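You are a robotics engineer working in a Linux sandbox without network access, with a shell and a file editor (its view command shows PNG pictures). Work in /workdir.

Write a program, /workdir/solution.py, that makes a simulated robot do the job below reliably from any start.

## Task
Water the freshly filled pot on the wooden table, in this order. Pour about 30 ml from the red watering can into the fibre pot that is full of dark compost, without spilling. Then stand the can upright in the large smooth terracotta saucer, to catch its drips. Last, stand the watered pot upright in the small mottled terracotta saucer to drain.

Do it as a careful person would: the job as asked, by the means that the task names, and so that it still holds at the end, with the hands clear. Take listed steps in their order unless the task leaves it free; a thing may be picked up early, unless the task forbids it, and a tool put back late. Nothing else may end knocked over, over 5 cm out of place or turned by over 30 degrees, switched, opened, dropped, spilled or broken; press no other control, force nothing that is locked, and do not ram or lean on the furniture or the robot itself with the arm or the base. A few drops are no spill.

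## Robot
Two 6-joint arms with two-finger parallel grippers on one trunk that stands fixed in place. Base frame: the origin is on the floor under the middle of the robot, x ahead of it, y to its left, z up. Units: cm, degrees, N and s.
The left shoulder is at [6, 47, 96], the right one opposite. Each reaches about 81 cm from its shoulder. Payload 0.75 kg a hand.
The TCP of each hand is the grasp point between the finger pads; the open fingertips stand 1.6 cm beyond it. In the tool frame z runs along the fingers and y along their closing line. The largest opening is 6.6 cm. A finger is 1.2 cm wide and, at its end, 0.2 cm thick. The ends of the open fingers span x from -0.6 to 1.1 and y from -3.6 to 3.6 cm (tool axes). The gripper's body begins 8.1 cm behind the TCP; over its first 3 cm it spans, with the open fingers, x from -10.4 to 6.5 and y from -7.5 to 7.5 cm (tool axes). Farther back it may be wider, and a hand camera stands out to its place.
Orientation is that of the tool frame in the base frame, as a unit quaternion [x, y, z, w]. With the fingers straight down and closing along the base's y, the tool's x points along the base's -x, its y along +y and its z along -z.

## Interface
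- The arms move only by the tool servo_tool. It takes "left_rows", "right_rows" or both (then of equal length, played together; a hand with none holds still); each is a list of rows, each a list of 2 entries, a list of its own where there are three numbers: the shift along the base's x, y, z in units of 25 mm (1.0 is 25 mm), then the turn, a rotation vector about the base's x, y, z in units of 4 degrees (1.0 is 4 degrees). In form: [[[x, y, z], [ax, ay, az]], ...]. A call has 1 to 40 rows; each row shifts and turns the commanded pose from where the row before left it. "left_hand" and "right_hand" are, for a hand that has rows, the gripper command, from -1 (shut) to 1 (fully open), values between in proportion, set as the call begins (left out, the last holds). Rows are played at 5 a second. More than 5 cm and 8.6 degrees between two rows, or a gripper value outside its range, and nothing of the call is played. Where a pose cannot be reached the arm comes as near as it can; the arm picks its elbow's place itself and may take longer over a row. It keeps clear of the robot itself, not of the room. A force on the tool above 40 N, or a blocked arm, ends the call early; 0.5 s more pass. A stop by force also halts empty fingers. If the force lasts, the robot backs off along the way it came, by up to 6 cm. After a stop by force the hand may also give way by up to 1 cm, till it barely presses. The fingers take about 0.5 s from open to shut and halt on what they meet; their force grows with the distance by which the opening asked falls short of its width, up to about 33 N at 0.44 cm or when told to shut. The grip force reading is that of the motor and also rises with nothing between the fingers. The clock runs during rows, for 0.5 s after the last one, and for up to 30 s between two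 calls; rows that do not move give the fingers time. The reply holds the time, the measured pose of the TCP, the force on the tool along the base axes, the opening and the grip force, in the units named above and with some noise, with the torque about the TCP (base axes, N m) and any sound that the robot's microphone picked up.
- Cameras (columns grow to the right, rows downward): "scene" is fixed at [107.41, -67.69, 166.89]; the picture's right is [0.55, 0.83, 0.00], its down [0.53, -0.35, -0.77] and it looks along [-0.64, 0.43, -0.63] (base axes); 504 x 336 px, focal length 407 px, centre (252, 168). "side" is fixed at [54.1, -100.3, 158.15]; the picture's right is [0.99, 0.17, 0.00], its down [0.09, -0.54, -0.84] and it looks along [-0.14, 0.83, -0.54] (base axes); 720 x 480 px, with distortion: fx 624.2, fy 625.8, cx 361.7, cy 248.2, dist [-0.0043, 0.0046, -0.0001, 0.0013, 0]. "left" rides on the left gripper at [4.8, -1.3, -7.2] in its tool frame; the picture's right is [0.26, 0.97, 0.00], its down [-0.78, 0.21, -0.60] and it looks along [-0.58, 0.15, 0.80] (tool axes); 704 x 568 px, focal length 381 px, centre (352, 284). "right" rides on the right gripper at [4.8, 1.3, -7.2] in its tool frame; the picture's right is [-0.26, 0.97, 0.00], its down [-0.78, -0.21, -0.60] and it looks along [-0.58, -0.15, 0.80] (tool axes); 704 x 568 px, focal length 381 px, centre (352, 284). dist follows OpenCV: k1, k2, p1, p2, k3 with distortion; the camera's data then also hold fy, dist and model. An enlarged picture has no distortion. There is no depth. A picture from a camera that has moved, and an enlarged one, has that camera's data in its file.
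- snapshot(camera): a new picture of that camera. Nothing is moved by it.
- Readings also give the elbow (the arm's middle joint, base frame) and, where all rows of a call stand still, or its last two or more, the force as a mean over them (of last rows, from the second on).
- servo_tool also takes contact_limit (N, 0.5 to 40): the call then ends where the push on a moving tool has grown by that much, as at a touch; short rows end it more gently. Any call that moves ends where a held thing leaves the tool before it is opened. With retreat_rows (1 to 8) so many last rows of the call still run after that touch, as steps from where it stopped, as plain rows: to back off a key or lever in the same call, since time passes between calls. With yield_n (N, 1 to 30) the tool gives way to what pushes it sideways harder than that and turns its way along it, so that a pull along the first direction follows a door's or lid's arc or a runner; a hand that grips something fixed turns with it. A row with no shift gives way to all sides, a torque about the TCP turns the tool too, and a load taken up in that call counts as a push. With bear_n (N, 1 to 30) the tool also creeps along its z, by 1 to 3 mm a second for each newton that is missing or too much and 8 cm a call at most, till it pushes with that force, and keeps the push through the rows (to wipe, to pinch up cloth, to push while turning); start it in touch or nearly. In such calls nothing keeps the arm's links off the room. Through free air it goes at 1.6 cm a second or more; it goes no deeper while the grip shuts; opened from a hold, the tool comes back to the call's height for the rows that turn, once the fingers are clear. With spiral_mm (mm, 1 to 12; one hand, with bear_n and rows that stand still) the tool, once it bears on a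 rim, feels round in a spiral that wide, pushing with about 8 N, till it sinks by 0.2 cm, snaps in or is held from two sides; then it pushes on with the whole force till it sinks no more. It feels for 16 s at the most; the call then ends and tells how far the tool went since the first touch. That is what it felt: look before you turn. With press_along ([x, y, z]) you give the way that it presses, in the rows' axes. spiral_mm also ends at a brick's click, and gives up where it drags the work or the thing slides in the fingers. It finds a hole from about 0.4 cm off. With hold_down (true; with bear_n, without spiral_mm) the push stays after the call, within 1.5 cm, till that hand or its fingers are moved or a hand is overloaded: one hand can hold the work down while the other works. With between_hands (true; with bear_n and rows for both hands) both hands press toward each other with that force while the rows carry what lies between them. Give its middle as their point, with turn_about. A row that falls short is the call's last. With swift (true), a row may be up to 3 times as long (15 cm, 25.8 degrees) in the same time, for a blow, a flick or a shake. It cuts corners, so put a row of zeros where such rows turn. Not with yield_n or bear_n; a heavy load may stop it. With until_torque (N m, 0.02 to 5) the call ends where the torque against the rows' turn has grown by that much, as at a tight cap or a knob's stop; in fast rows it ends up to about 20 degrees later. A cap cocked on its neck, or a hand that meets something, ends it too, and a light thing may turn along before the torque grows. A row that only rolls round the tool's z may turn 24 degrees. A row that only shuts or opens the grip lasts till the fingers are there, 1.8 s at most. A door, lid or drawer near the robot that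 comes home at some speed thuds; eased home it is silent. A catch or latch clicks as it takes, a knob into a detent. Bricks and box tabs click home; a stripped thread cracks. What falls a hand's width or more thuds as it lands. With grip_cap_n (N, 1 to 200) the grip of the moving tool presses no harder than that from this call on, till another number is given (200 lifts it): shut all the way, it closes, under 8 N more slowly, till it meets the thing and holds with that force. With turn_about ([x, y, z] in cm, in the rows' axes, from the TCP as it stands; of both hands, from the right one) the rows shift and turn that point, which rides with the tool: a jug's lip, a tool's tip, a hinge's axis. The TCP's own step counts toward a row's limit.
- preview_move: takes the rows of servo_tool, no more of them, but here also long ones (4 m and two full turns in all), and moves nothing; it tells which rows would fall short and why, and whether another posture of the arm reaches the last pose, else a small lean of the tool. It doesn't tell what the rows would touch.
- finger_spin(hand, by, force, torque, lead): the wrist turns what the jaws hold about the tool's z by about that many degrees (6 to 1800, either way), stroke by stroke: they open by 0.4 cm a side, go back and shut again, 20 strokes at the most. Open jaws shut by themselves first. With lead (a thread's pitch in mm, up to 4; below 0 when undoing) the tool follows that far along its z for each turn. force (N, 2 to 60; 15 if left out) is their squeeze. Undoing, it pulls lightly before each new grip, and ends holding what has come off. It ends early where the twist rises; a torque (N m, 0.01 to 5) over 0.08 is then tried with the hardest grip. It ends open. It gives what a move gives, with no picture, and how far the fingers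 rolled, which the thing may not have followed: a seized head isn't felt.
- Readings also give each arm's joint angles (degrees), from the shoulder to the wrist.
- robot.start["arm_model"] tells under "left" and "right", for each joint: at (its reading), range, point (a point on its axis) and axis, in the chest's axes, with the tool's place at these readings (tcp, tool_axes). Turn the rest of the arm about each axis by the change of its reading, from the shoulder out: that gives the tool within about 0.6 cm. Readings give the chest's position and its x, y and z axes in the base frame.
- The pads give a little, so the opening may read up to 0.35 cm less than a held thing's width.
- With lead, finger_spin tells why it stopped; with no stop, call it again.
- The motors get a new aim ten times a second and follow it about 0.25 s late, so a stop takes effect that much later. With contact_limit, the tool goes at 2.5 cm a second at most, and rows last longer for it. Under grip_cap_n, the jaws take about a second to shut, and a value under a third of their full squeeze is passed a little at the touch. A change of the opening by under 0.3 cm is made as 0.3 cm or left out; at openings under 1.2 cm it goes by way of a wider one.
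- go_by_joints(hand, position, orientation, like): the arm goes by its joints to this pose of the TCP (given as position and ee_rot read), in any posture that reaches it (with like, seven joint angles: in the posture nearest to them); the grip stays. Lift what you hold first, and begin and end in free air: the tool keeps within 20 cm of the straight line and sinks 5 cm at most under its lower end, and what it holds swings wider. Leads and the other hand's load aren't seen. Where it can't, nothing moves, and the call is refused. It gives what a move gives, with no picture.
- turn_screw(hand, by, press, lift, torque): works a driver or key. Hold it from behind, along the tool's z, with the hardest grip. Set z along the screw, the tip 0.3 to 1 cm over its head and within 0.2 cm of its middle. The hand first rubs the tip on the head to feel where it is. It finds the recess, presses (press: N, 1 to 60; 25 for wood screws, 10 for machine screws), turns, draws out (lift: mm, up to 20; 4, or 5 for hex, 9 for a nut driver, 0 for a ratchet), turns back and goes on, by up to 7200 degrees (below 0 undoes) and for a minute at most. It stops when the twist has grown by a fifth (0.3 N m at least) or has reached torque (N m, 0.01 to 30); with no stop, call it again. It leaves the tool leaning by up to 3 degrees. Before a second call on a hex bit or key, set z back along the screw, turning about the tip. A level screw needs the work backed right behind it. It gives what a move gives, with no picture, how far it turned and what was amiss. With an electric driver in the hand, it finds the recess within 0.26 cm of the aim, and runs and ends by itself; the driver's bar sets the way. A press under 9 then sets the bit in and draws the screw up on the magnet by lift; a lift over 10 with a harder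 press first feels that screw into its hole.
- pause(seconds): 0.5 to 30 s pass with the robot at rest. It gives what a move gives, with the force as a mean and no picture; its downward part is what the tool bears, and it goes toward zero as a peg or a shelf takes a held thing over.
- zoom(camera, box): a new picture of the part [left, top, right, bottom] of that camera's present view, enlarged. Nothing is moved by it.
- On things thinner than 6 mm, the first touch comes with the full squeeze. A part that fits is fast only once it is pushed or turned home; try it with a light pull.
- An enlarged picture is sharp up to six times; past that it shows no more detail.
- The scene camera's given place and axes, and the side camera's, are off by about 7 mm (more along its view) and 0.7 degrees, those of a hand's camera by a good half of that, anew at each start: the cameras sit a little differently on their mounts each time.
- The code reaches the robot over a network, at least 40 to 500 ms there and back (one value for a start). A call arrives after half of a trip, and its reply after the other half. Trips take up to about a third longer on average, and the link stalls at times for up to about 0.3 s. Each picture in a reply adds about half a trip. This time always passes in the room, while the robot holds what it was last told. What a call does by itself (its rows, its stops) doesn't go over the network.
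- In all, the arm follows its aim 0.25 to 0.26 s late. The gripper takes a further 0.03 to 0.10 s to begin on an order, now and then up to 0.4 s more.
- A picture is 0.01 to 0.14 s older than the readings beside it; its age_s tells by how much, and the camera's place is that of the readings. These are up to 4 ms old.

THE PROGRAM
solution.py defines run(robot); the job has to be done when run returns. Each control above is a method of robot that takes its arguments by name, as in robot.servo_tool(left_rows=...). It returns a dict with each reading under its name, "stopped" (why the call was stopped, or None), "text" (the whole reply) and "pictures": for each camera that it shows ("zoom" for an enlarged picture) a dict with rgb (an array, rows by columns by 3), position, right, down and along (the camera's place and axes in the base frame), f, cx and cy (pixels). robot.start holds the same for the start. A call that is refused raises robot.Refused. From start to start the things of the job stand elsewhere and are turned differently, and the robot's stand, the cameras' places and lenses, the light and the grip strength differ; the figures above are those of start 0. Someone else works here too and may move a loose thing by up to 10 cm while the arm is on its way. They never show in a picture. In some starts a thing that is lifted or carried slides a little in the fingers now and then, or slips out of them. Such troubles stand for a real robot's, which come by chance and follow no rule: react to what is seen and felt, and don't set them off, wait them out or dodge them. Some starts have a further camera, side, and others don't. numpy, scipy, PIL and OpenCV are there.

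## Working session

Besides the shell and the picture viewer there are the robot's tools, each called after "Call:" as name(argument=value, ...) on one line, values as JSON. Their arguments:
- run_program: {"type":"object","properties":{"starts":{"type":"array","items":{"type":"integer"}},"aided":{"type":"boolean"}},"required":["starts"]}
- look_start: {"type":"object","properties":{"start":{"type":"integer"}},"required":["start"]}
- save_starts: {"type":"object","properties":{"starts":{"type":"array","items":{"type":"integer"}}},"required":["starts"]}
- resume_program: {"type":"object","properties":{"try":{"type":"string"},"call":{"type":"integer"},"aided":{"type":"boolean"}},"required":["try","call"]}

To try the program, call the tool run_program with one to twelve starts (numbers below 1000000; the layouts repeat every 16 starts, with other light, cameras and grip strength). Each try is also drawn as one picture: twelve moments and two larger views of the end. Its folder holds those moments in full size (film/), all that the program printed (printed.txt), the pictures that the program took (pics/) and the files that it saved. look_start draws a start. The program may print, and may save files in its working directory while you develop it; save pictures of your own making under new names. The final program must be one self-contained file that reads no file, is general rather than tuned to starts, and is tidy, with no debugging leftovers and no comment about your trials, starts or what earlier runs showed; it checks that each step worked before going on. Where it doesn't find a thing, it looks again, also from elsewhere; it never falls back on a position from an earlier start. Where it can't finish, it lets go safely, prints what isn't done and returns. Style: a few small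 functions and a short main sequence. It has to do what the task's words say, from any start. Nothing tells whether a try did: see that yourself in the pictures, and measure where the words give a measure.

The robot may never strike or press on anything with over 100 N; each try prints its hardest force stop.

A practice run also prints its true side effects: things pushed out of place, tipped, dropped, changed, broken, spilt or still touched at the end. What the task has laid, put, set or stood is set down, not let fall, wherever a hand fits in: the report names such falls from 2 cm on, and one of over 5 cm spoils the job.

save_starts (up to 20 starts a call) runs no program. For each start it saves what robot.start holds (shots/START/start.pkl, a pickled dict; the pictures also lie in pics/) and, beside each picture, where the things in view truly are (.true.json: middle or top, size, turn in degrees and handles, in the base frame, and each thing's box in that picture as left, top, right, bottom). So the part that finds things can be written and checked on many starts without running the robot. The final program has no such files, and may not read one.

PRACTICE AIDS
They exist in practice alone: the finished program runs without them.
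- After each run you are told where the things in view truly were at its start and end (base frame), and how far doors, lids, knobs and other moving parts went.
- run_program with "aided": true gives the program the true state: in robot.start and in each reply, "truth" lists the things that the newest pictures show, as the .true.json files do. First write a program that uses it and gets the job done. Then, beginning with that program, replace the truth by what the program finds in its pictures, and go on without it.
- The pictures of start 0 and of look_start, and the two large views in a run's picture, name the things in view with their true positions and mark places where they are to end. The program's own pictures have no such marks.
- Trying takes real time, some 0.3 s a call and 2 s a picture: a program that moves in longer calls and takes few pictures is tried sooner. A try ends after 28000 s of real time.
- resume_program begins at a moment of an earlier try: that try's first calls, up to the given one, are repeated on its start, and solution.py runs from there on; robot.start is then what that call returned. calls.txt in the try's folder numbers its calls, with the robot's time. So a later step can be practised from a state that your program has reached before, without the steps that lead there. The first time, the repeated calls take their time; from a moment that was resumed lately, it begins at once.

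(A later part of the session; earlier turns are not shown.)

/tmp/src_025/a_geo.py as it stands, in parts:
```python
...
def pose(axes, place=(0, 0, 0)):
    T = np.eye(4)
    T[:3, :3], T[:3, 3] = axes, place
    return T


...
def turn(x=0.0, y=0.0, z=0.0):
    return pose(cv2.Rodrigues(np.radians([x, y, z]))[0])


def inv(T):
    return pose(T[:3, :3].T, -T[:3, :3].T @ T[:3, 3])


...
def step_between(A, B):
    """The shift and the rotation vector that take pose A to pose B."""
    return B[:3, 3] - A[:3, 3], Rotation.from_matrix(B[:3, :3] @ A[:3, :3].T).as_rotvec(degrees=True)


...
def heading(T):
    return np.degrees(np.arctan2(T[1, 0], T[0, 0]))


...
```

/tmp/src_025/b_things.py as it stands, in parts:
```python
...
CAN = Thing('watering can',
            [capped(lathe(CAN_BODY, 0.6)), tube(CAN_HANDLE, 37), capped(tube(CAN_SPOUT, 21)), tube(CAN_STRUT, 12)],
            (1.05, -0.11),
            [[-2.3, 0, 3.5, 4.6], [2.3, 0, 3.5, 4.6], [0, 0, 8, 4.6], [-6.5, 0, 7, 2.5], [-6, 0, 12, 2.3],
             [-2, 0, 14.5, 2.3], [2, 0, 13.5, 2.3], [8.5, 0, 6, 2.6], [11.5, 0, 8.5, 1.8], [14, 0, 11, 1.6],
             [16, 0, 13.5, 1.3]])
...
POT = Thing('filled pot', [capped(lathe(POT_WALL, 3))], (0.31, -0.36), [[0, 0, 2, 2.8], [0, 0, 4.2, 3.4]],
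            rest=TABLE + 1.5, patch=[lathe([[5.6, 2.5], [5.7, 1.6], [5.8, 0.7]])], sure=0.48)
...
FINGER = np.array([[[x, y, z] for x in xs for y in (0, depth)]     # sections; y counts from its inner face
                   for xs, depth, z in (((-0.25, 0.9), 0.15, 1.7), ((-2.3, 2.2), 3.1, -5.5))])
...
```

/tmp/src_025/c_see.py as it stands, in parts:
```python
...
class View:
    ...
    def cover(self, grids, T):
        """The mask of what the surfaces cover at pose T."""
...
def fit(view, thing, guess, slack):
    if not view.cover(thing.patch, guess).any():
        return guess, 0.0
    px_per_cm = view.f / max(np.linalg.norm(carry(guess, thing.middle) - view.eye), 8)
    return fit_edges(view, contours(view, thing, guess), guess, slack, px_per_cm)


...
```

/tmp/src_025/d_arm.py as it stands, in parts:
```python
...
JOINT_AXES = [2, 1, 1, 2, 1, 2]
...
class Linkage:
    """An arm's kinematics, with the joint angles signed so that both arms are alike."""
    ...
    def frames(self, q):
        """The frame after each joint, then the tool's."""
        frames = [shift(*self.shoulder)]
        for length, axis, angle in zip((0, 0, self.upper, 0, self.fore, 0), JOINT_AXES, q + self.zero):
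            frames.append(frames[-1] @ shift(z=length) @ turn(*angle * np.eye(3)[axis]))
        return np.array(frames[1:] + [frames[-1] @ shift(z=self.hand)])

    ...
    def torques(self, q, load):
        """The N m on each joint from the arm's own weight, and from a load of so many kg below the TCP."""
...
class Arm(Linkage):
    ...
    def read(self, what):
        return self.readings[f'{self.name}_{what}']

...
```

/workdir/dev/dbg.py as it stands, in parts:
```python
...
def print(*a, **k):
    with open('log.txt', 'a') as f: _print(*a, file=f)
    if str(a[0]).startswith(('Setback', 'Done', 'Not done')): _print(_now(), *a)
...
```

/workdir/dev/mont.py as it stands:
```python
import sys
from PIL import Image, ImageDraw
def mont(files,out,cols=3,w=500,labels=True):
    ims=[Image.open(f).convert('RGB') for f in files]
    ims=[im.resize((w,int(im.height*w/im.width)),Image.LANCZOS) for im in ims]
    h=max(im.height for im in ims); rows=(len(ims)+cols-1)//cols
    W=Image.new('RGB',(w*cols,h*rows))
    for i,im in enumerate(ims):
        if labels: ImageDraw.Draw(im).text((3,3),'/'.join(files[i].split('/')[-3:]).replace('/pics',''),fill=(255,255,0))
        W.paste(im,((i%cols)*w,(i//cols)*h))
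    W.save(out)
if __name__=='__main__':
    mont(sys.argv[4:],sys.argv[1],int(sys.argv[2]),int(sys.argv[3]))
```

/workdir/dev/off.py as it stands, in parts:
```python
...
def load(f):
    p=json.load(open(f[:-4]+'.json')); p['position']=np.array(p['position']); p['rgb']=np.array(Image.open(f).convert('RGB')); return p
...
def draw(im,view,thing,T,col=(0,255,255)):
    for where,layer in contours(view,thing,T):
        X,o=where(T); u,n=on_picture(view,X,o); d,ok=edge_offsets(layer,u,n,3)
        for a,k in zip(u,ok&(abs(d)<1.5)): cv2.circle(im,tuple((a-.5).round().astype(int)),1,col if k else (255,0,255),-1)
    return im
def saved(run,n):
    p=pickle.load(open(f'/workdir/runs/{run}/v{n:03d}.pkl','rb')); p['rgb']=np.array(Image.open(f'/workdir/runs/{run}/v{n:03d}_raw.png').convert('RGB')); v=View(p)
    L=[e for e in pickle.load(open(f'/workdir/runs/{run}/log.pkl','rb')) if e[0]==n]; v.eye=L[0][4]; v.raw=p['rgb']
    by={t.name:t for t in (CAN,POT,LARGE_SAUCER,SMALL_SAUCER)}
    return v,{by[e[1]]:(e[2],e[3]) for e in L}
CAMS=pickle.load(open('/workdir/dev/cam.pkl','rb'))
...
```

```bash
cd /workdir && python3 dev/mont.py my/a.png 3 520 runs/025_start118/v064.jpg runs/025_start118/v069.jpg runs/025_start118/v070.jpg runs/025_start118/v071.jpg runs/025_start118/v079.jpg runs/025_start116/v056.jpg; awk '$1>178 && $1<222' runs/025_start118/arm.txt | cut -c1-330; ls runs/025_start118/film
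```

```text
 180.0 l 6 q [-42.4  49.6  56.1  16.1  29.1 -24.1] e [ 0.    0.24 -0.34 -0.73  0.05  0.3 ] way [ 1  1 -1  1  1  1] trim [0.   0.   0.14 0.   0.   0.  ] xyz [-0.04  0.11 -0.01] fk [-0.05 -0.03 -0.08] w 6.59 F [-15.3, 16.2, 2.0] {}
 184.2 l 7 q [-42.4  49.6  56.1  16.1  29.1 -24.1] e [-0.1  -0.06  0.26  0.27 -0.05 -0.6 ] way [ 1  1 -1  1  1  1] trim [0.   0.   0.14 0.   0.   0.  ] xyz [ 0.07 -0.02  0.09] fk [-0.03 -0.03 -0.  ] w 4.83 F [-8.8, 7.3, 3.1] {'left_hand': -1, 'grip_cap_n': 6}
 186.0 l 4 q [-42.4  49.6  55.7  15.9  29.3 -23.7] e [-0.07  0.15  0.11  0.32 -0.27 -0.54] way [ 1 -1 -1 -1  1  1] trim [0.   0.   0.14 0.   0.   0.  ] xyz [0.01 0.01 0.21] fk [-0.02 -0.04  0.02] w 4.78 F [0.6, -0.2, -9.2] {'weight_share': 1}
 187.7 l 4 q [-42.4  47.3  52.6  13.7  34.5 -21.1] e [-0.07  0.18  0.1   0.61 -0.26 -0.74] way [ 1 -1 -1 -1  1  1] trim [0.   0.   0.14 0.   0.   0.  ] xyz [-0.02 -0.01  0.26] fk [ 0.01 -0.02  0.06] w 4.94 F [0.0, -0.8, -8.5] {}
 188.8 l 1 q [-42.4  47.3  52.6  13.7  34.5 -21.1] e [-0.07  0.28  0.3  -0.29 -0.06  0.36] way [ 1  0 -1  0  1  0] trim [ 0.    0.11  0.14  0.37  0.   -0.44] xyz [0.15 0.05 0.5 ] fk [-0.02  0.01 -0.07] w 4.88 F [-4.6, 3.3, -2.1] {}
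 189.9 l 1 q [-42.4  47.3  52.6  13.7  34.5 -21.1] e [-0.07  0.18 -0.5  -0.49  0.34  0.46] way [1 1 0 0 1 0] trim [ 0.    0.27  0.32  0.37  0.   -0.44] xyz [ 0.05  0.17 -0.11] fk [-0.    0.01 -0.05] w 4.88 F [1.8, -2.1, 5.1] {}
 194.6 l 11 q [-36.3  28.5  86.7  48.7  33.4 -71.2] e [ 0.03 -0.19 -0.49 -0.67  0.06  0.65] way [ 1 -1  1  1  1 -1] trim [ 0.    0.27  0.32  0.37  0.   -0.44] xyz [-0.14  0.14 -0.45] fk [-0.02  0.   -0.01] w 4.88 F [13.1, -9.6, -6.7] {}
 196.7 l 3 q [-35.7  26.1  92.2  58.   32.  -78.6] e [ 0.05 -0.2  -0.55 -0.71 -0.13  0.82] way [ 1 -1  1  1 -1 -1] trim [ 0.    0.27  0.32  0.37  0.   -0.44] xyz [-0.16  0.16 -0.44] fk [ 0.01 -0.03  0.03] w 4.88 F [13.8, -12.0, -4.1] {}
 197.9 l 1 q [-35.7  26.1  92.2  58.   32.  -78.6] e [-0.05 -0.1  -0.25  0.59 -0.03 -0.78] way [ 1 -1  0  0 -1  0] trim [ 0.    0.16 -0.01 -0.06  0.    0.05] xyz [-0.13  0.12 -0.3 ] fk [0.02 0.01 0.05] w 4.88 F [3.5, -2.5, -8.1] {}
 198.9 l 1 q [-35.7  26.1  92.2  58.   32.  -78.6] e [-0.05  0.    0.15 -0.61 -0.03  0.62] way [ 1 -1 -1  1 -1 -1] trim [ 0.    0.16 -0.17  0.3   0.   -0.42] xyz [0.16 0.04 0.2 ] fk [0.01 0.   0.01] w 4.88 F [0.5, -0.1, -7.5] {}
 200.1 l 1 q [-35.7  26.1  92.2  58.   32.  -78.6] e [-0.05  0.    0.35  0.19  0.07 -0.38] way [ 1 -1 -1  0 -1  0] trim [ 0.    0.16 -0.17 -0.07  0.   -0.05] xyz [ 0.14 -0.07  0.25] fk [0.   0.01 0.03] w 4.88 F [-1.1, -2.5, -8.4] {}
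 203.4 l 9 q [-31.   37.4  77.3  52.4  29.8 -69.5] e [0.03 0.   0.22 0.16 0.35 0.12] way [ 1  1 -1 -1 -1  1] trim [ 0.    0.16 -0.17 -0.07  0.   -0.05] xyz [ 0.11 -0.19  0.18] fk [0.03 0.02 0.01] w 4.88 F [-14.7, 10.2, 1.7] {}
 204.4 l 1 q [-31.   37.4  77.3  52.4  29.8 -69.5] e [ 0.03 -0.1   0.32  0.36  0.35 -0.08] way [ 1  1  0 -1 -1  1] trim [ 0.    0.16 -0.03 -0.07  0.   -0.05] xyz [ 0.09 -0.19  0.13] fk [0.   0.05 0.03] w 4.88 F [-1.6, 1.1, 2.9] {}
 205.6 l 1 q [-31.   37.4  77.3  52.4  29.8 -69.5] e [-0.07 -0.1  -0.08  0.16  0.15 -0.18] way [ 1  1  1 -1 -1  1] trim [ 0.    0.16  0.16 -0.07  0.   -0.05] xyz [-0.04 -0.02 -0.16] fk [-0.03 -0.05  0.02] w 4.88 F [1.1, -1.3, 3.0] {}
 209.2 l 11 q [-31.1  40.   78.4  57.8  27.8 -75.7] e [-0.15  0.38 -0.34 -0.7   0.04  0.48] way [ 1  1  1  1 -1 -1] trim [ 0.    0.16  0.16 -0.07  0.   -0.05] xyz [0.05 0.19 0.27] fk [ 0.01 -0.04 -0.  ] w 4.67 F [0.6, -0.6, 6.2] {}
 211.3 l 6 q [-31.1  40.   78.4  57.8  27.8 -75.7] e [-0.15  0.08 -0.44  0.1   0.14 -0.02] way [ 1  1  1  1 -1 -1] trim [ 0.    0.16  0.16 -0.07  0.   -0.05] xyz [-0.09  0.18 -0.13] fk [ 0.02 -0.03  0.09] w 4.53 F [-2.1, 2.4, 4.3] {'weight_share': 0}
 213.8 l 7 q [-31.1  40.   78.4  57.8  27.8 -75.7] e [-0.15 -0.12 -0.44 -0.3   0.14  0.48] way [ 1  1  1  1 -1 -1] trim [ 0.    0.16  0.16 -0.07  0.   -0.05] xyz [-0.11  0.2  -0.38] fk [-0.02 -0.04  0.01] w 6.59 F [0.0, 0.3, 4.3] {'left_hand': 1.0, 'grip_cap_n': 200}
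 217.1 l 12 q [-37.4  18.7  95.7  54.8  34.8 -75.6] e [ 0.05 -0.17 -0.19  0.15 -0.04 -0.  ] way [-1 -1  1 -1  1  1] trim [ 0.    0.16  0.16 -0.07  0.   -0.05] xyz [-0.11  0.06 -0.33] fk [-0.01  0.05 -0.02] w 6.59 F [13.6, -9.2, -3.9] {}
 219.4 l 7 q [-37.4  18.7  95.7  54.8  34.8 -75.6] e [ 0.05 -0.07 -0.29  0.15 -0.14 -0.  ] way [-1 -1  1 -1  1  1] trim [ 0.    0.16  0.16 -0.07  0.   -0.05] xyz [-0.15  0.08 -0.32] fk [-0.    0.01 -0.03] w 6.59 F [11.9, -8.0, -5.0] {'left_hand': 1}
00_0s.png
01_5s.png
02_38s.png
03_57s.png
04_86s.png
05_128s.png
06_162s.png
07_211s.png
08_252s.png
09_288s.png
10_362s.png
11_394s.png
```

View /workdir/my/a.png

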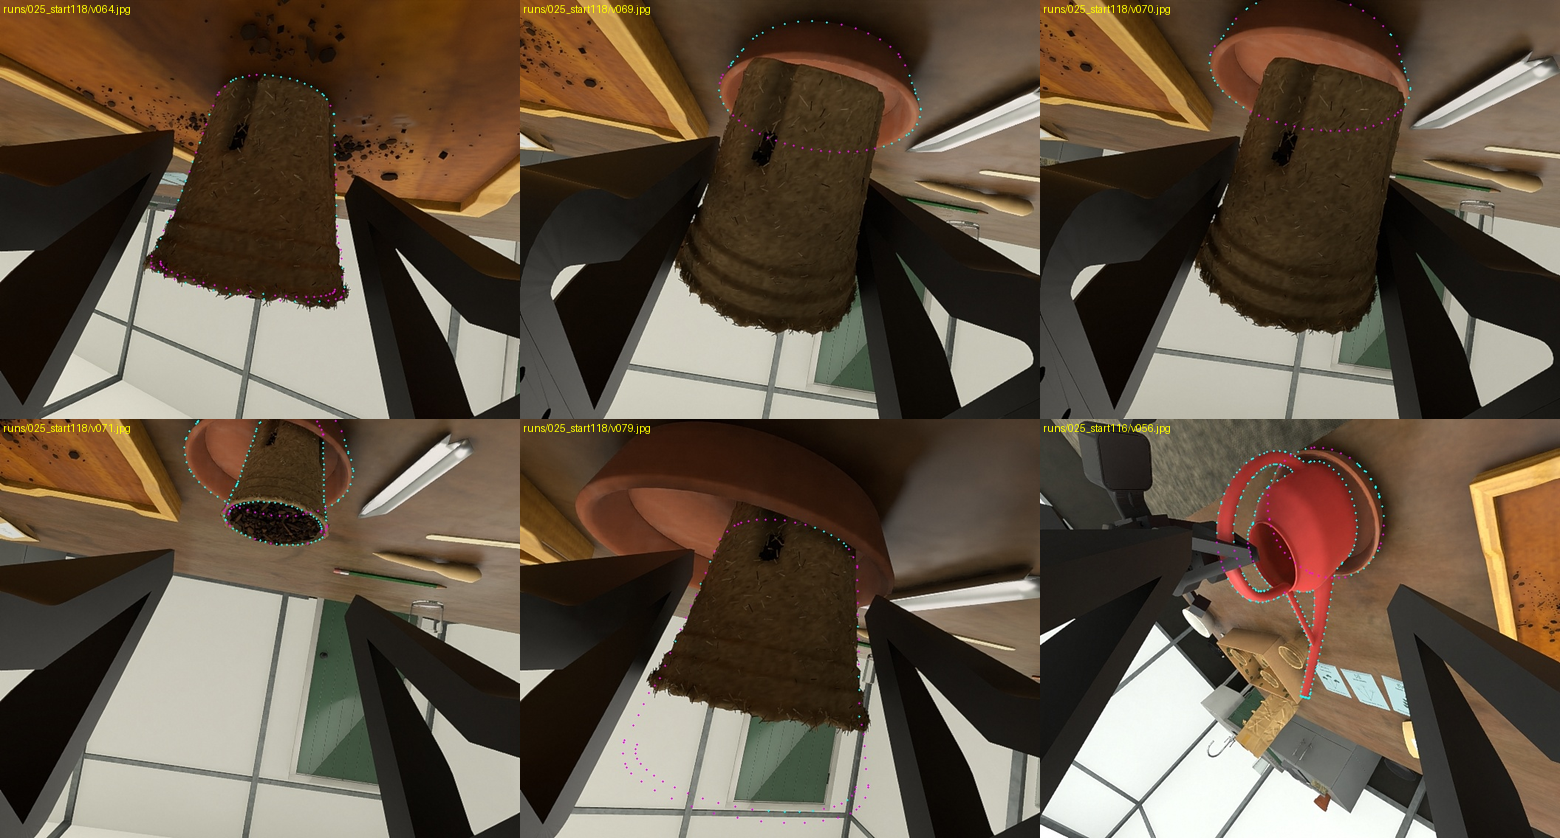

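```bash
cd /workdir && cat > dev/t27.py <<'E'
exec(open('/workdir/dev/off.py').read())
import re,os
ims=[]
for r in sorted(glob.glob('runs/02[45]*')):
    run=os.path.basename(r); L=open(r+'/log.txt').read().split('\n')
    for i,l in enumerate(L):
        m=re.search(r'pick width (\S+) force (\S+) tool in thing \[(.*?)\] ypr \[(.*?)\]',l)
        if not m or float(m[1])<3: continue
        H=pose(Rotation.from_euler('ZYX',np.array(m[4].split(),float),degrees=True).as_matrix(),np.array(m[3].split(),float))
        n=next((int(re.search(r'see#(\d+)',k)[1]) for k in L[i:] if 'see#' in k and 'small' in k),None)
        if n is None: continue
        v,d=saved(run,n); p=pickle.load(open(f'{r}/v{n:03d}.pkl','rb'))
        tool=pose(v.axes.T,np.array(p['position']))@inv(CAMS['left'])
        v.hidden=v.cover([(FINGER+[0,float(m[1])/2,0])*[1,s,1] for s in (1,-1)],tool)>0
        res=[]
        for a in range(-45,46,15):
            g=tool@turn(y=a)@inv(H); T,sc=fit(v,POT,g,(.5,.5,.5,8,8,8)); T,sc=fit(v,POT,T,(.5,.5,.5,8,8,8)); res.append((sc,T))
        sc,T=max(res,key=lambda x:x[0])
        mv,sp=step_between(inv(H),inv(tool)@T); Hn=inv(T)@tool
        a=np.radians(heading(H)); rad=H[:2,3]@[-np.cos(a),-np.sin(a)]
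        print(run,n,'w',m[1],m[2],'tool in pot along %.2f z %.2f hd %.0f'%(rad,H[2,3],heading(H)),'-> spin',sp.round(),'tcp',Hn[:3,3].round(1),'sc %.2f'%sc,[round(float(s),2) for s,_ in res])
        im=v.raw[...,::-1].copy(); draw(im,v,POT,T); cv2.imwrite(f'/tmp/{run[:3]}_{run[-3:]}.png',im); ims.append(f'/tmp/{run[:3]}_{run[-3:]}.png')
open('/tmp/ims','w').write(' '.join(dict.fromkeys(ims)))
E
python3 dev/t27.py; python3 dev/mont.py my/a.png 6 300 $(cat /tmp/ims)
```

```text
024_start100 55 w 5.15 4.4 tool in pot along -0.05 z 3.86 hd 180 -> spin [  5. -22.  -3.] tcp [ 0.5 -0.3  3.9] sc 0.61 [0.28, 0.61, 0.57, 0.51, 0.41, 0.33, 0.43]
024_start101 67 w 5.01 5.6 tool in pot along -0.00 z 3.70 hd 179 -> spin [  5. -25.  -3.] tcp [ 0.6 -0.4  3.7] sc 0.55 [0.31, 0.55, 0.5, 0.5, 0.43, 0.43, 0.42]
024_start102 54 w 4.85 3.8 tool in pot along -0.45 z 3.25 hd 151 -> spin [ -2. -24.   2.] tcp [ 0.2 -0.1  3.2] sc 0.47 [0.3, 0.44, 0.47, 0.37, 0.36, 0.26, 0.32]
024_start103 55 w 4.94 4.8 tool in pot along -0.25 z 3.66 hd 180 -> spin [  6. -19.  -5.] tcp [ 0.3 -0.4  3.6] sc 0.55 [0.34, 0.45, 0.55, 0.47, 0.47, 0.29, 0.31]
024_start104 83 w 5.15 3.4 tool in pot along 0.18 z 3.74 hd -180 -> spin [  6. -24.  -6.] tcp [ 0.9 -0.5  3.5] sc 0.54 [0.28, 0.42, 0.54, 0.49, 0.4, 0.34, 0.4]
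024_start106 53 w 4.94 4.8 tool in pot along -0.15 z 3.43 hd -180 -> spin [  5. -27.  -3.] tcp [ 0.5 -0.4  3.3] sc 0.59 [0.51, 0.59, 0.58, 0.55, 0.52, 0.46, 0.47]
024_start108 58 w 5.02 4.0 tool in pot along -0.21 z 3.66 hd 180 -> spin [  3. -22.  -3.] tcp [ 0.3 -0.3  3.6] sc 0.57 [0.42, 0.54, 0.57, 0.49, 0.48, 0.38, 0.4]
024_start109 58 w 4.85 4.6 tool in pot along -0.14 z 3.28 hd 164 -> spin [ 2.  4. -2.] tcp [-0.8 -0.1  3.3] sc 0.56 [0.38, 0.53, 0.5, 0.56, 0.47, 0.37, 0.41]
024_start110 54 w 5.0 4.8 tool in pot along -0.22 z 3.67 hd 150 -> spin [ -1. -13.   1.] tcp [ 0.1 -0.1  3.5] sc 0.58 [0.35, 0.56, 0.58, 0.43, 0.45, 0.43, 0.48]
024_start111 57 w 4.73 5.2 tool in pot along -0.23 z 3.53 hd 180 -> spin [-2.  2.  3.] tcp [-0.6  0.6  3.5] sc 0.54 [0.37, 0.42, 0.43, 0.51, 0.54, 0.33, 0.32]
025_start104 71 w 5.15 4.0 tool in pot along -0.05 z 3.77 hd -180 -> spin [  7. -29.  -7.] tcp [ 0.8 -0.6  3.5] sc 0.50 [0.4, 0.43, 0.5, 0.44, 0.35, 0.42, 0.41]
025_start105 78 w 5.02 5.5 tool in pot along -0.23 z 3.83 hd 164 -> spin [  3. -24.  -2.] tcp [ 0.2 -0.4  4. ] sc 0.58 [0.32, 0.58, 0.54, 0.47, 0.44, 0.33, 0.43]
025_start107 71 w 4.85 3.7 tool in pot along -0.45 z 3.23 hd -179 -> spin [ -0. -20.   0.] tcp [ 0.1 -0.1  3. ] sc 0.62 [0.39, 0.42, 0.62, 0.53, 0.44, 0.34, 0.3]
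025_start108 70 w 4.92 4.7 tool in pot along -0.11 z 3.47 hd 180 -> spin [ -1. -22.   0.] tcp [ 0.5 -0.1  3.2] sc 0.48 [0.41, 0.48, 0.48, 0.48, 0.39, 0.37, 0.36]
025_start112 90 w 5.08 5.1 tool in pot along 0.13 z 3.78 hd 179 -> spin [ 5. -3. -6.] tcp [ 0.1 -0.3  3.7] sc 0.43 [0.3, 0.37, 0.42, 0.43, 0.35, 0.23, 0.32]
025_start113 72 w 4.86 5.3 tool in pot along -0.20 z 3.39 hd 180 -> spin [ -1. -20.   0.] tcp [0.3 0.  3.2] sc 0.55 [0.28, 0.37, 0.55, 0.39, 0.34, 0.3, 0.42]
025_start114 74 w 5.13 4.2 tool in pot along 0.15 z 3.73 hd 179 -> spin [  5. -25.  -3.] tcp [ 0.7 -0.4  3.6] sc 0.59 [0.37, 0.59, 0.59, 0.45, 0.5, 0.33, 0.47]
025_start115 74 w 5.04 4.7 tool in pot along -0.13 z 3.75 hd 179 -> spin [ 1. -2. -2.] tcp [-0.3 -0.3  3.7] sc 0.63 [0.4, 0.54, 0.6, 0.63, 0.47, 0.51, 0.53]
025_start116 86 w 5.1 4.4 tool in pot along 0.04 z 3.76 hd 180 -> spin [ 5. -0. -4.] tcp [-0.2 -0.4  3.8] sc 0.51 [0.38, 0.49, 0.51, 0.5, 0.47, 0.23, 0.24]
025_start117 71 w 4.99 5.3 tool in pot along -0.15 z 3.70 hd 178 -> spin [ -2. -20.   2.] tcp [ 0.4 -0.   3.3] sc 0.56 [0.42, 0.47, 0.56, 0.48, 0.45, 0.35, 0.44]
025_start118 69 w 4.88 4.1 tool in pot along -0.54 z 3.47 hd 148 -> spin [-1. 22.  1.] tcp [-0.1  0.   3.5] sc 0.69 [0.18, 0.13, 0.28, 0.41, 0.69, 0.52, 0.51]
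025_start119 72 w 4.88 4.7 tool in pot along -0.28 z 3.50 hd 179 -> spin [ -1. -18.   1.] tcp [0.3 0.  3.3] sc 0.59 [0.35, 0.36, 0.59, 0.41, 0.48, 0.31, 0.26]
```

View /workdir/my/a.png

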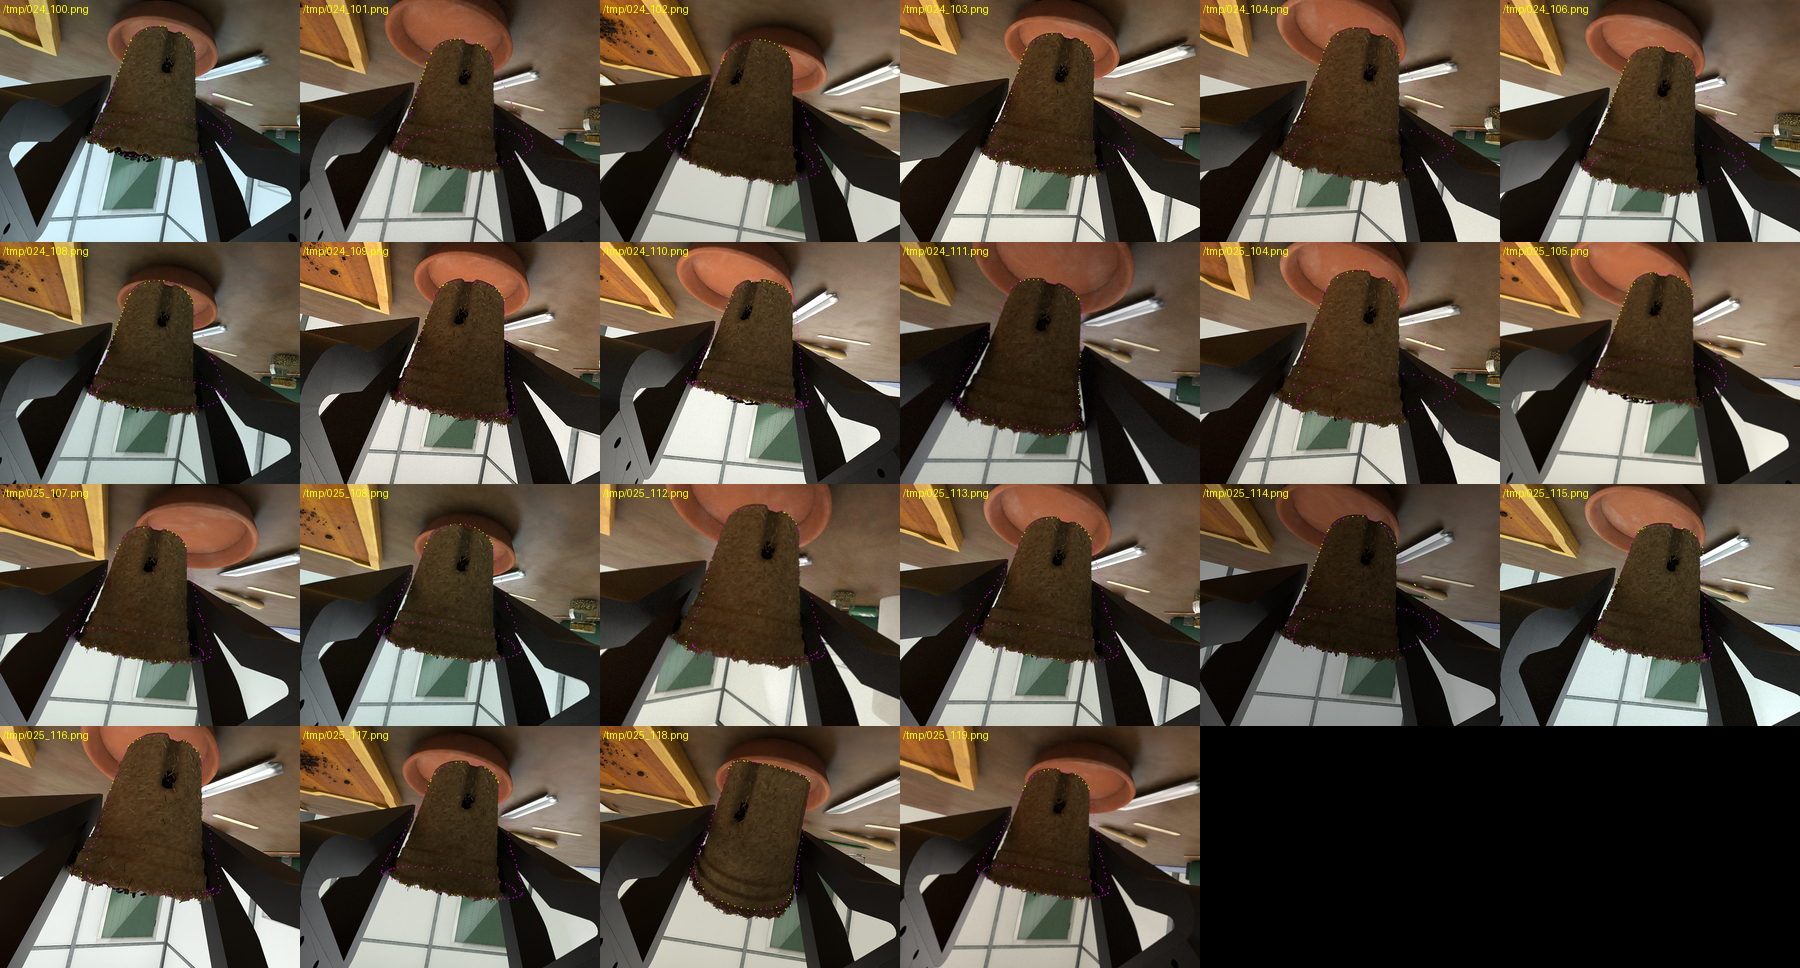

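```bash
cd /workdir && cat > dev/t28.py <<'E'
exec(open('/workdir/dev/off.py').read())
import re,os
for r in sorted(glob.glob(f'runs/{sys.argv[1]}')):
    L=pickle.load(open(r+'/log.pkl','rb')); out=[]
    for e in L:
        if e[1]==CAN.name:
            mv,sp=step_between(e[2],e[3]); d=np.linalg.norm(mv); a=np.linalg.norm(sp)
            if a>4.5: out.append(f'#{e[0]} {d:.1f}/{a:.0f}')
    print(os.path.basename(r),' '.join(out))
E
python3 dev/t28.py '02[45]*'
cat > dev/t29.py <<'E'
exec(open('/workdir/dev/off.py').read())
import re,os
st=pickle.load(open('shots/0/start.pkl','rb')); K={s[0]:Linkage(st['arm_model'][s],st['chest position']) for s in ('left','right')}
rows=[]
for r in sorted(glob.glob('runs/02[45]*')):
    for l in open(r+'/arm.txt'):
        m=re.search(r'(\S+) ([lr]) (\d+) q \[(.*?)\] e.*way \[(.*?)\].* w (\S+) F \[(.*?)\]',l)
        rows.append((r[-12:],m[2],int(m[3]),np.array(m[4].split(),float),np.array(m[5].split(),float),float(m[6]),np.array(m[7].split(','),float)))
def jac(k,q):
    fr=k.frames(q); ax=fr[range(6),:3,JOINT_AXES]; return np.r_[np.cross(ax,(fr[6,:3,3]-fr[:6,:3,3])/100).T,ax.T]
A=[];F=[];G=[]
for run,s,n,q,way,w,f in rows:
    J=jac(K[s],q); own,ex=K[s].torques(q,(0.35*(w<1.6 and s=='r'),np.array([0,0,0.])))
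    tau=J.T@np.r_[f,0,0,0]; G.append((np.linalg.inv(J.T)[:3],abs(own+ex),way,f,q,n,run))
# worst case model: sum over joints of |column|*(a_j+b*|tau_j|)
from scipy.optimize import least_squares
use=[g for g in G if g[5]>2 and np.all(g[2]!=0)]
M=np.array([g[0] for g in use]);Tq=np.array([g[1] for g in use]);Wy=np.array([g[2] for g in use]);Ff=np.array([g[3] for g in use])
def pred(p): return np.einsum('nij,nj->ni',M,-Wy*(p[:6]+p[6]*Tq))
sol=least_squares(lambda p:(pred(p)-Ff).ravel(),np.r_[np.full(6,.5),.1],loss='soft_l1',f_scale=2); print(sol.x, np.median(abs(pred(sol.x)-Ff)))
p=sol.x
import itertools
S=np.array(list(itertools.product((1,-1),repeat=6)))
res=sorted([(np.linalg.norm(g[3]),np.linalg.norm((S*(p[:6]+p[6]*g[1]))@g[0].T,axis=1).max(),g[4],g[6]) for g in G],key=lambda x:-x[0])
for x in res[:25]: print('%.0f worst %.0f'%x[:2],x[2],x[3])
print(np.percentile([x[0] for x in res],[50,90,99]),K['r'].zero)
E
python3 dev/t29.py
```

```text
024_start100 #19 2.9/6 #40 1.3/6
024_start101 #11 1.0/7 #18 2.2/12 #22 2.9/8 #23 1.8/8 #49 1.9/12 #53 1.9/12
024_start102 #20 2.7/5 #40 1.6/5
024_start103 #22 2.7/5 #23 3.1/5
024_start104 
024_start105 #12 0.6/5 #21 1.9/8 #30 1.5/10 #39 2.0/8
024_start106 #19 1.3/7 #22 1.7/5 #23 2.1/5 #39 2.1/5
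024_start107 
024_start108 #20 2.1/6 #44 2.3/6
024_start109 #12 3.9/5 #20 4.7/10 #24 2.3/7 #25 2.5/8 #43 2.0/9
024_start110 #19 1.0/5 #41 1.7/6
024_start111 
025_start104 #24 2.5/5 #32 1.8/5 #35 2.1/5 #55 0.6/7
025_start105 #24 3.3/6 #33 3.4/5 #37 2.2/5 #38 2.3/5 #62 3.7/8
025_start107 #32 2.5/16 #35 3.4/10 #36 2.3/10 #55 1.3/12
025_start108 #24 1.9/5 #32 1.9/5 #55 1.7/5
025_start112 #32 1.6/6 #66 3.0/6
025_start113 #24 2.2/5 #32 1.2/5 #35 2.2/6 #36 1.8/5 #55 1.0/7
025_start114 #32 1.2/6 #57 1.9/9
025_start115 #32 2.8/7 #37 2.8/6 #38 1.7/6 #57 1.6/8
025_start116 #32 2.7/6 #53 1.7/5 #57 0.6/11 #70 0.8/6
025_start117 #24 4.1/6 #32 3.0/18 #35 1.7/13 #36 2.7/14 #54 2.4/17
025_start118 #24 1.2/5 #32 3.5/9 #35 0.7/5 #53 2.5/9
025_start119 #37 2.6/5
[ 0.21  1.4   0.89  0.    0.24 -0.01  0.16] 1.7723358477177347
36 worst 50 [ -26.6   30.4   33.7  -36.1   86.  -167.7] 024_start110
35 worst 46 [-56.7  54.9  37.2  48.5  63.7 -68.8] 025_start114
33 worst 29 [-18.9  25.6  48.3 -55.6 110.6 -47.9] 025_start104
33 worst 35 [ 21.3  45.2  51.6 -88.  -29.9  -0.7] 025_start105
32 worst 32 [ 16.7  45.9  55.8 -81.5 -36.7   5.7] 025_start105
31 worst 36 [ -17.4   31.4   42.2  -49.    86.1 -102.9] 024_start109
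30 worst 26 [  9.8  42.4  62.3 -90.2 -73.5   5.4] 025_start105
30 worst 52 [-34.6  26.9  32.3   0.1  98.7 144.5] 024_start101
30 worst 46 [-56.7  54.9  37.2  48.5  63.7 -68.8] 025_start114
30 worst 39 [-56.7  56.3  41.9  51.   59.8 -74. ] 025_start114
29 worst 28 [-17.   25.6  50.1 -53.9 113.4 -44.9] 024_start104
29 worst 38 [ 18.   49.8  48.3 -85.9 -34.8  11.4] 025_start105
29 worst 26 [  9.8  42.4  62.3 -90.2 -73.5   5.4] 025_start105
29 worst 28 [-45.3  49.6  55.3  25.   29.6 -31.8] 024_start110
29 worst 38 [-19.5  33.9  40.3 -57.9 101.6 -74.7] 024_start108
29 worst 29 [-45.2  49.7  54.5  24.1  29.9 -30.9] 024_start110
29 worst 27 [ 23.5  38.5  64.8 -72.2 -29.2 -19.6] 025_start105
29 worst 32 [ 16.7  45.9  55.8 -81.5 -36.7   5.7] 025_start105
28 worst 34 [-41.7  23.5  43.5   6.6  93.4 122.2] 025_start108
28 worst 27 [-17.4  23.5  51.6 -59.4 109.  -52.7] 025_start113
28 worst 29 [-33.5  16.2  48.5   3.1  95.1 125.2] 024_start103
28 worst 27 [-17.4  23.5  51.6 -59.4 109.  -52.7] 025_start113
28 worst 31 [-28.3  21.   47.8 -15.1  76.2 170.3] 024_start106
28 worst 26 [  9.8  42.4  62.3 -90.2 -73.5   5.4] 025_start105
27 worst 25 [ -45.3   10.6   57.2   -6.1   60.4 -116.1] 025_start112
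[13.48 21.71 29.25] [  0.    11.24 -11.24   0.     0.     0.  ]
```

```bash
cd /workdir && awk '$1<75' runs/025_start117/log.txt | cut -c1-190; awk '$1>130 && $1<185' runs/025_start117/log.txt | cut -c1-190; python3 dev/mont.py my/a.png 3 520 runs/025_start117/v027.jpg runs/025_start117/v032.jpg runs/025_start117/v038.jpg runs/025_start117/v054.jpg runs/025_start107/v032.jpg runs/025_start107/v055.jpg
```

```text
   0.0 find watering can [ 61.82 -16.79] -77 [0.96, 0.39, 0.34, 0.94, 0.94, 0.44, 0.95, 0.92]
   0.0 find filled pot [56.94  4.62] 0 [0.65, 0.44, 0.61, 0.35, 0.13, 0.82, 0.69]
   0.0 find large saucer [ 45.6  -14.31] 0 [0.96, 0.34, 0.95, 0.32, 0.76, 0.7]
   0.0 find small saucer [54.79 23.1 ] 0 [0.97, 0.24, 0.98, 0.4, 0.94, 0.79]
   0.0 find watering can [ 61.84 -16.79] -77 [0.95, 0.4, 0.35, 0.93, 0.92, 0.3, 0.95, 0.91]
  17.4 plan_grasp [-2.9  0.  15.8] ypr [  0. -16. -90.] q [  49.   13.  122.   46.  -56. -136.]
  26.6   see#24 waterin [ 58.25 -14.76  84.99] ypr [-72.3  -3.4   0.4] [0.0, 0.95] off 4.1 d 18
  29.3   see#25 waterin [ 58.16 -14.97  85.13] ypr [-70.7  -4.2  -1.7] [0.97, 0.95] off 0.3 d 15
  32.3   see#26 waterin [ 58.75 -14.69  85.31] ypr [-71.7  -4.6  -1.4] [0.95, 0.95] off 0.7 d 11
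  38.5   see#27 waterin [ 58.51 -15.07  85.37] ypr [-70.8  -4.8  -4. ] [0.97, 0.97] off 0.5 d 6
  49.0 pick width 0.7 force 33.0 tool in thing [-3.    0.1  15.95] ypr [ -1.8 -16.5 -87.4] bias [0.   0.   0.37] ypr [ 0.  -4.8 -4. ] mount [-0.05  0.15  0.89] 0.92
  49.0 find filled pot [56.94  4.62] 0 [0.67, 0.41, 0.61, 0.36, 0.13, 0.77, 0.69]
  67.8 watch [-34.  15.  60.  -9.  67. 163.] eye [ 1. 13. 26.]
  67.8   see#32 waterin [34.78  7.39 93.13] ypr [-2.3 21.1  9.5] [0.97, 0.97] off 3.0 d 35
  67.8   see#32 filled  [52.96  8.11 86.1 ] ypr [0.1 1.5 3.1] [0.38, 0.75] off 2.8 d 38
  71.2 bring err [ 0.07  0.23  0.06  0.29 -0.24  0.23] width 0.58
  71.2   see#33 waterin [32.47  9.51 90.27] ypr [-4.8 16.4  3.3] [0.93, 0.93] off 1.1 d 37
  71.2   see#33 filled  [52.97  8.12 85.99] ypr [0.1 1.5 3.4] [0.72, 0.72] off 0.1 d 38
  74.2   see#34 waterin [32.36  9.56 90.07] ypr [-5.  16.4  3.3] [0.97, 0.97] off 0.3 d 39
  74.2   see#34 filled  [52.84  8.08 85.67] ypr [0.1 1.  3.7] [0.73, 0.73] off 0.4 d 38
  74.2   see#35 waterin [35.81  6.8  90.56] ypr [-5.  13.  -0.7] [0.51, 0.9] off 1.7 d 114
  74.2   see#36 waterin [32.9   7.66 92.16] ypr [-5.3 14.5 -1. ] [0.97, 0.8] off 2.7 d 99
  74.2 vertical [ 0.04 -0.07  1.  ] by pot [ 0.02 -0.07  1.  ] by arm [ 0.1  -0.16  0.98]
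  74.2 water_volume V 259.7 tilt 13.8 lat 29 fwd 13 n 66/66 x -4.1..1.2 slope 1.4
 132.4 find large saucer [ 42.2  -13.81] 0 [0.97, 0.34, 0.93, 0.3, 0.53, 0.7]
 132.4 plan_seat [ 42.2  -13.81  85.8 ] ypr [-3.8  0.   0. ] q [ 26.   8. 120. -71. -65. -63.]
 147.5 watch [-53.  12.  75. -22.  64. -15.] eye [26.  2. 25.]
 147.5   see#54 waterin [ 41.7  -11.62  89.55] ypr [-10.1   3.7  10.2] [0.97, 0.97] off 2.4 d 33
 147.5   see#54 large s [ 42.73 -11.91  82.55] ypr [-0.1 -1.   4. ] [0.74, 0.74] off 1.9 d 38
 147.5 aim load in target [-1.03  0.6   6.98] ypr [0.4 4.  6. ]
 150.4 bring err [-0.    0.14  0.08  0.35  0.23 -0.35] width 0.58
 150.4   see#55 waterin [ 42.94 -12.32  87.06] ypr [-11.5   0.1   4.9] [0.99, 0.99] off 0.4 d 36
 150.4   see#55 large s [ 42.73 -11.91  82.63] ypr [-0.2 -1.   3.8] [0.7, 0.7] off 0.1 d 38
 150.4 aim load in target [ 0.3  -0.06  4.44] ypr [0.  0.2 0.9]
 153.6 bring err [-0.1   0.35 -0.    0.59  0.36  0.18] width 0.58
 153.6   see#56 waterin [ 42.98 -12.29  84.38] ypr [-11.7   0.1   4.2] [0.98, 0.98] off 0.7 d 37
 153.6   see#56 large s [ 42.72 -11.93  82.6 ] ypr [-0.2 -0.6  3.7] [0.72, 0.72] off 0.0 d 38
 153.6 aim load in target [ 0.32 -0.17  1.79] ypr [0.  0.  0.5]
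 156.0 bring err [-0.08  0.09 -0.2   0.13  0.4  -0.12] width 0.58
 156.0   see#57 waterin [ 42.6  -11.94  84.08] ypr [-11.9   0.6   3.9] [0.98, 0.98] off 0.2 d 37
 156.0   see#57 large s [ 42.73 -11.9   82.54] ypr [-0.3 -0.8  4.2] [0.74, 0.74] off 0.1 d 38
 156.0 aim load in target [-0.12  0.05  1.54] ypr [-0.   0.6 -0.3]
 156.0 aim load in target [-0.12  0.05  1.54] ypr [-0.   0.6 -0.3]
 170.3 set_down [ 43.67 -14.54  84.8 ] ypr [-4.2 -8.8 -9.8]
 170.3   see#58 large s [ 42.73 -11.93  82.54] ypr [-0.3 -0.7  4.1] [0.73, 0.72] off 0.0 d 38
 170.3   see#58 waterin [ 42.75 -11.95  83.61] ypr [-12.1   0.9   4.6] [1.0, 1.0] off 0.3 d 37
 183.3 find filled pot [56.92  4.64] 0 [0.74, 0.36, 0.65, 0.33, 0.14, 0.82, 0.68]
 183.3 plan_grasp [-0.4  0.   3.6] ypr [180.  48. 180.] q [-59.  29.  71.  47.  61. -76.]
```

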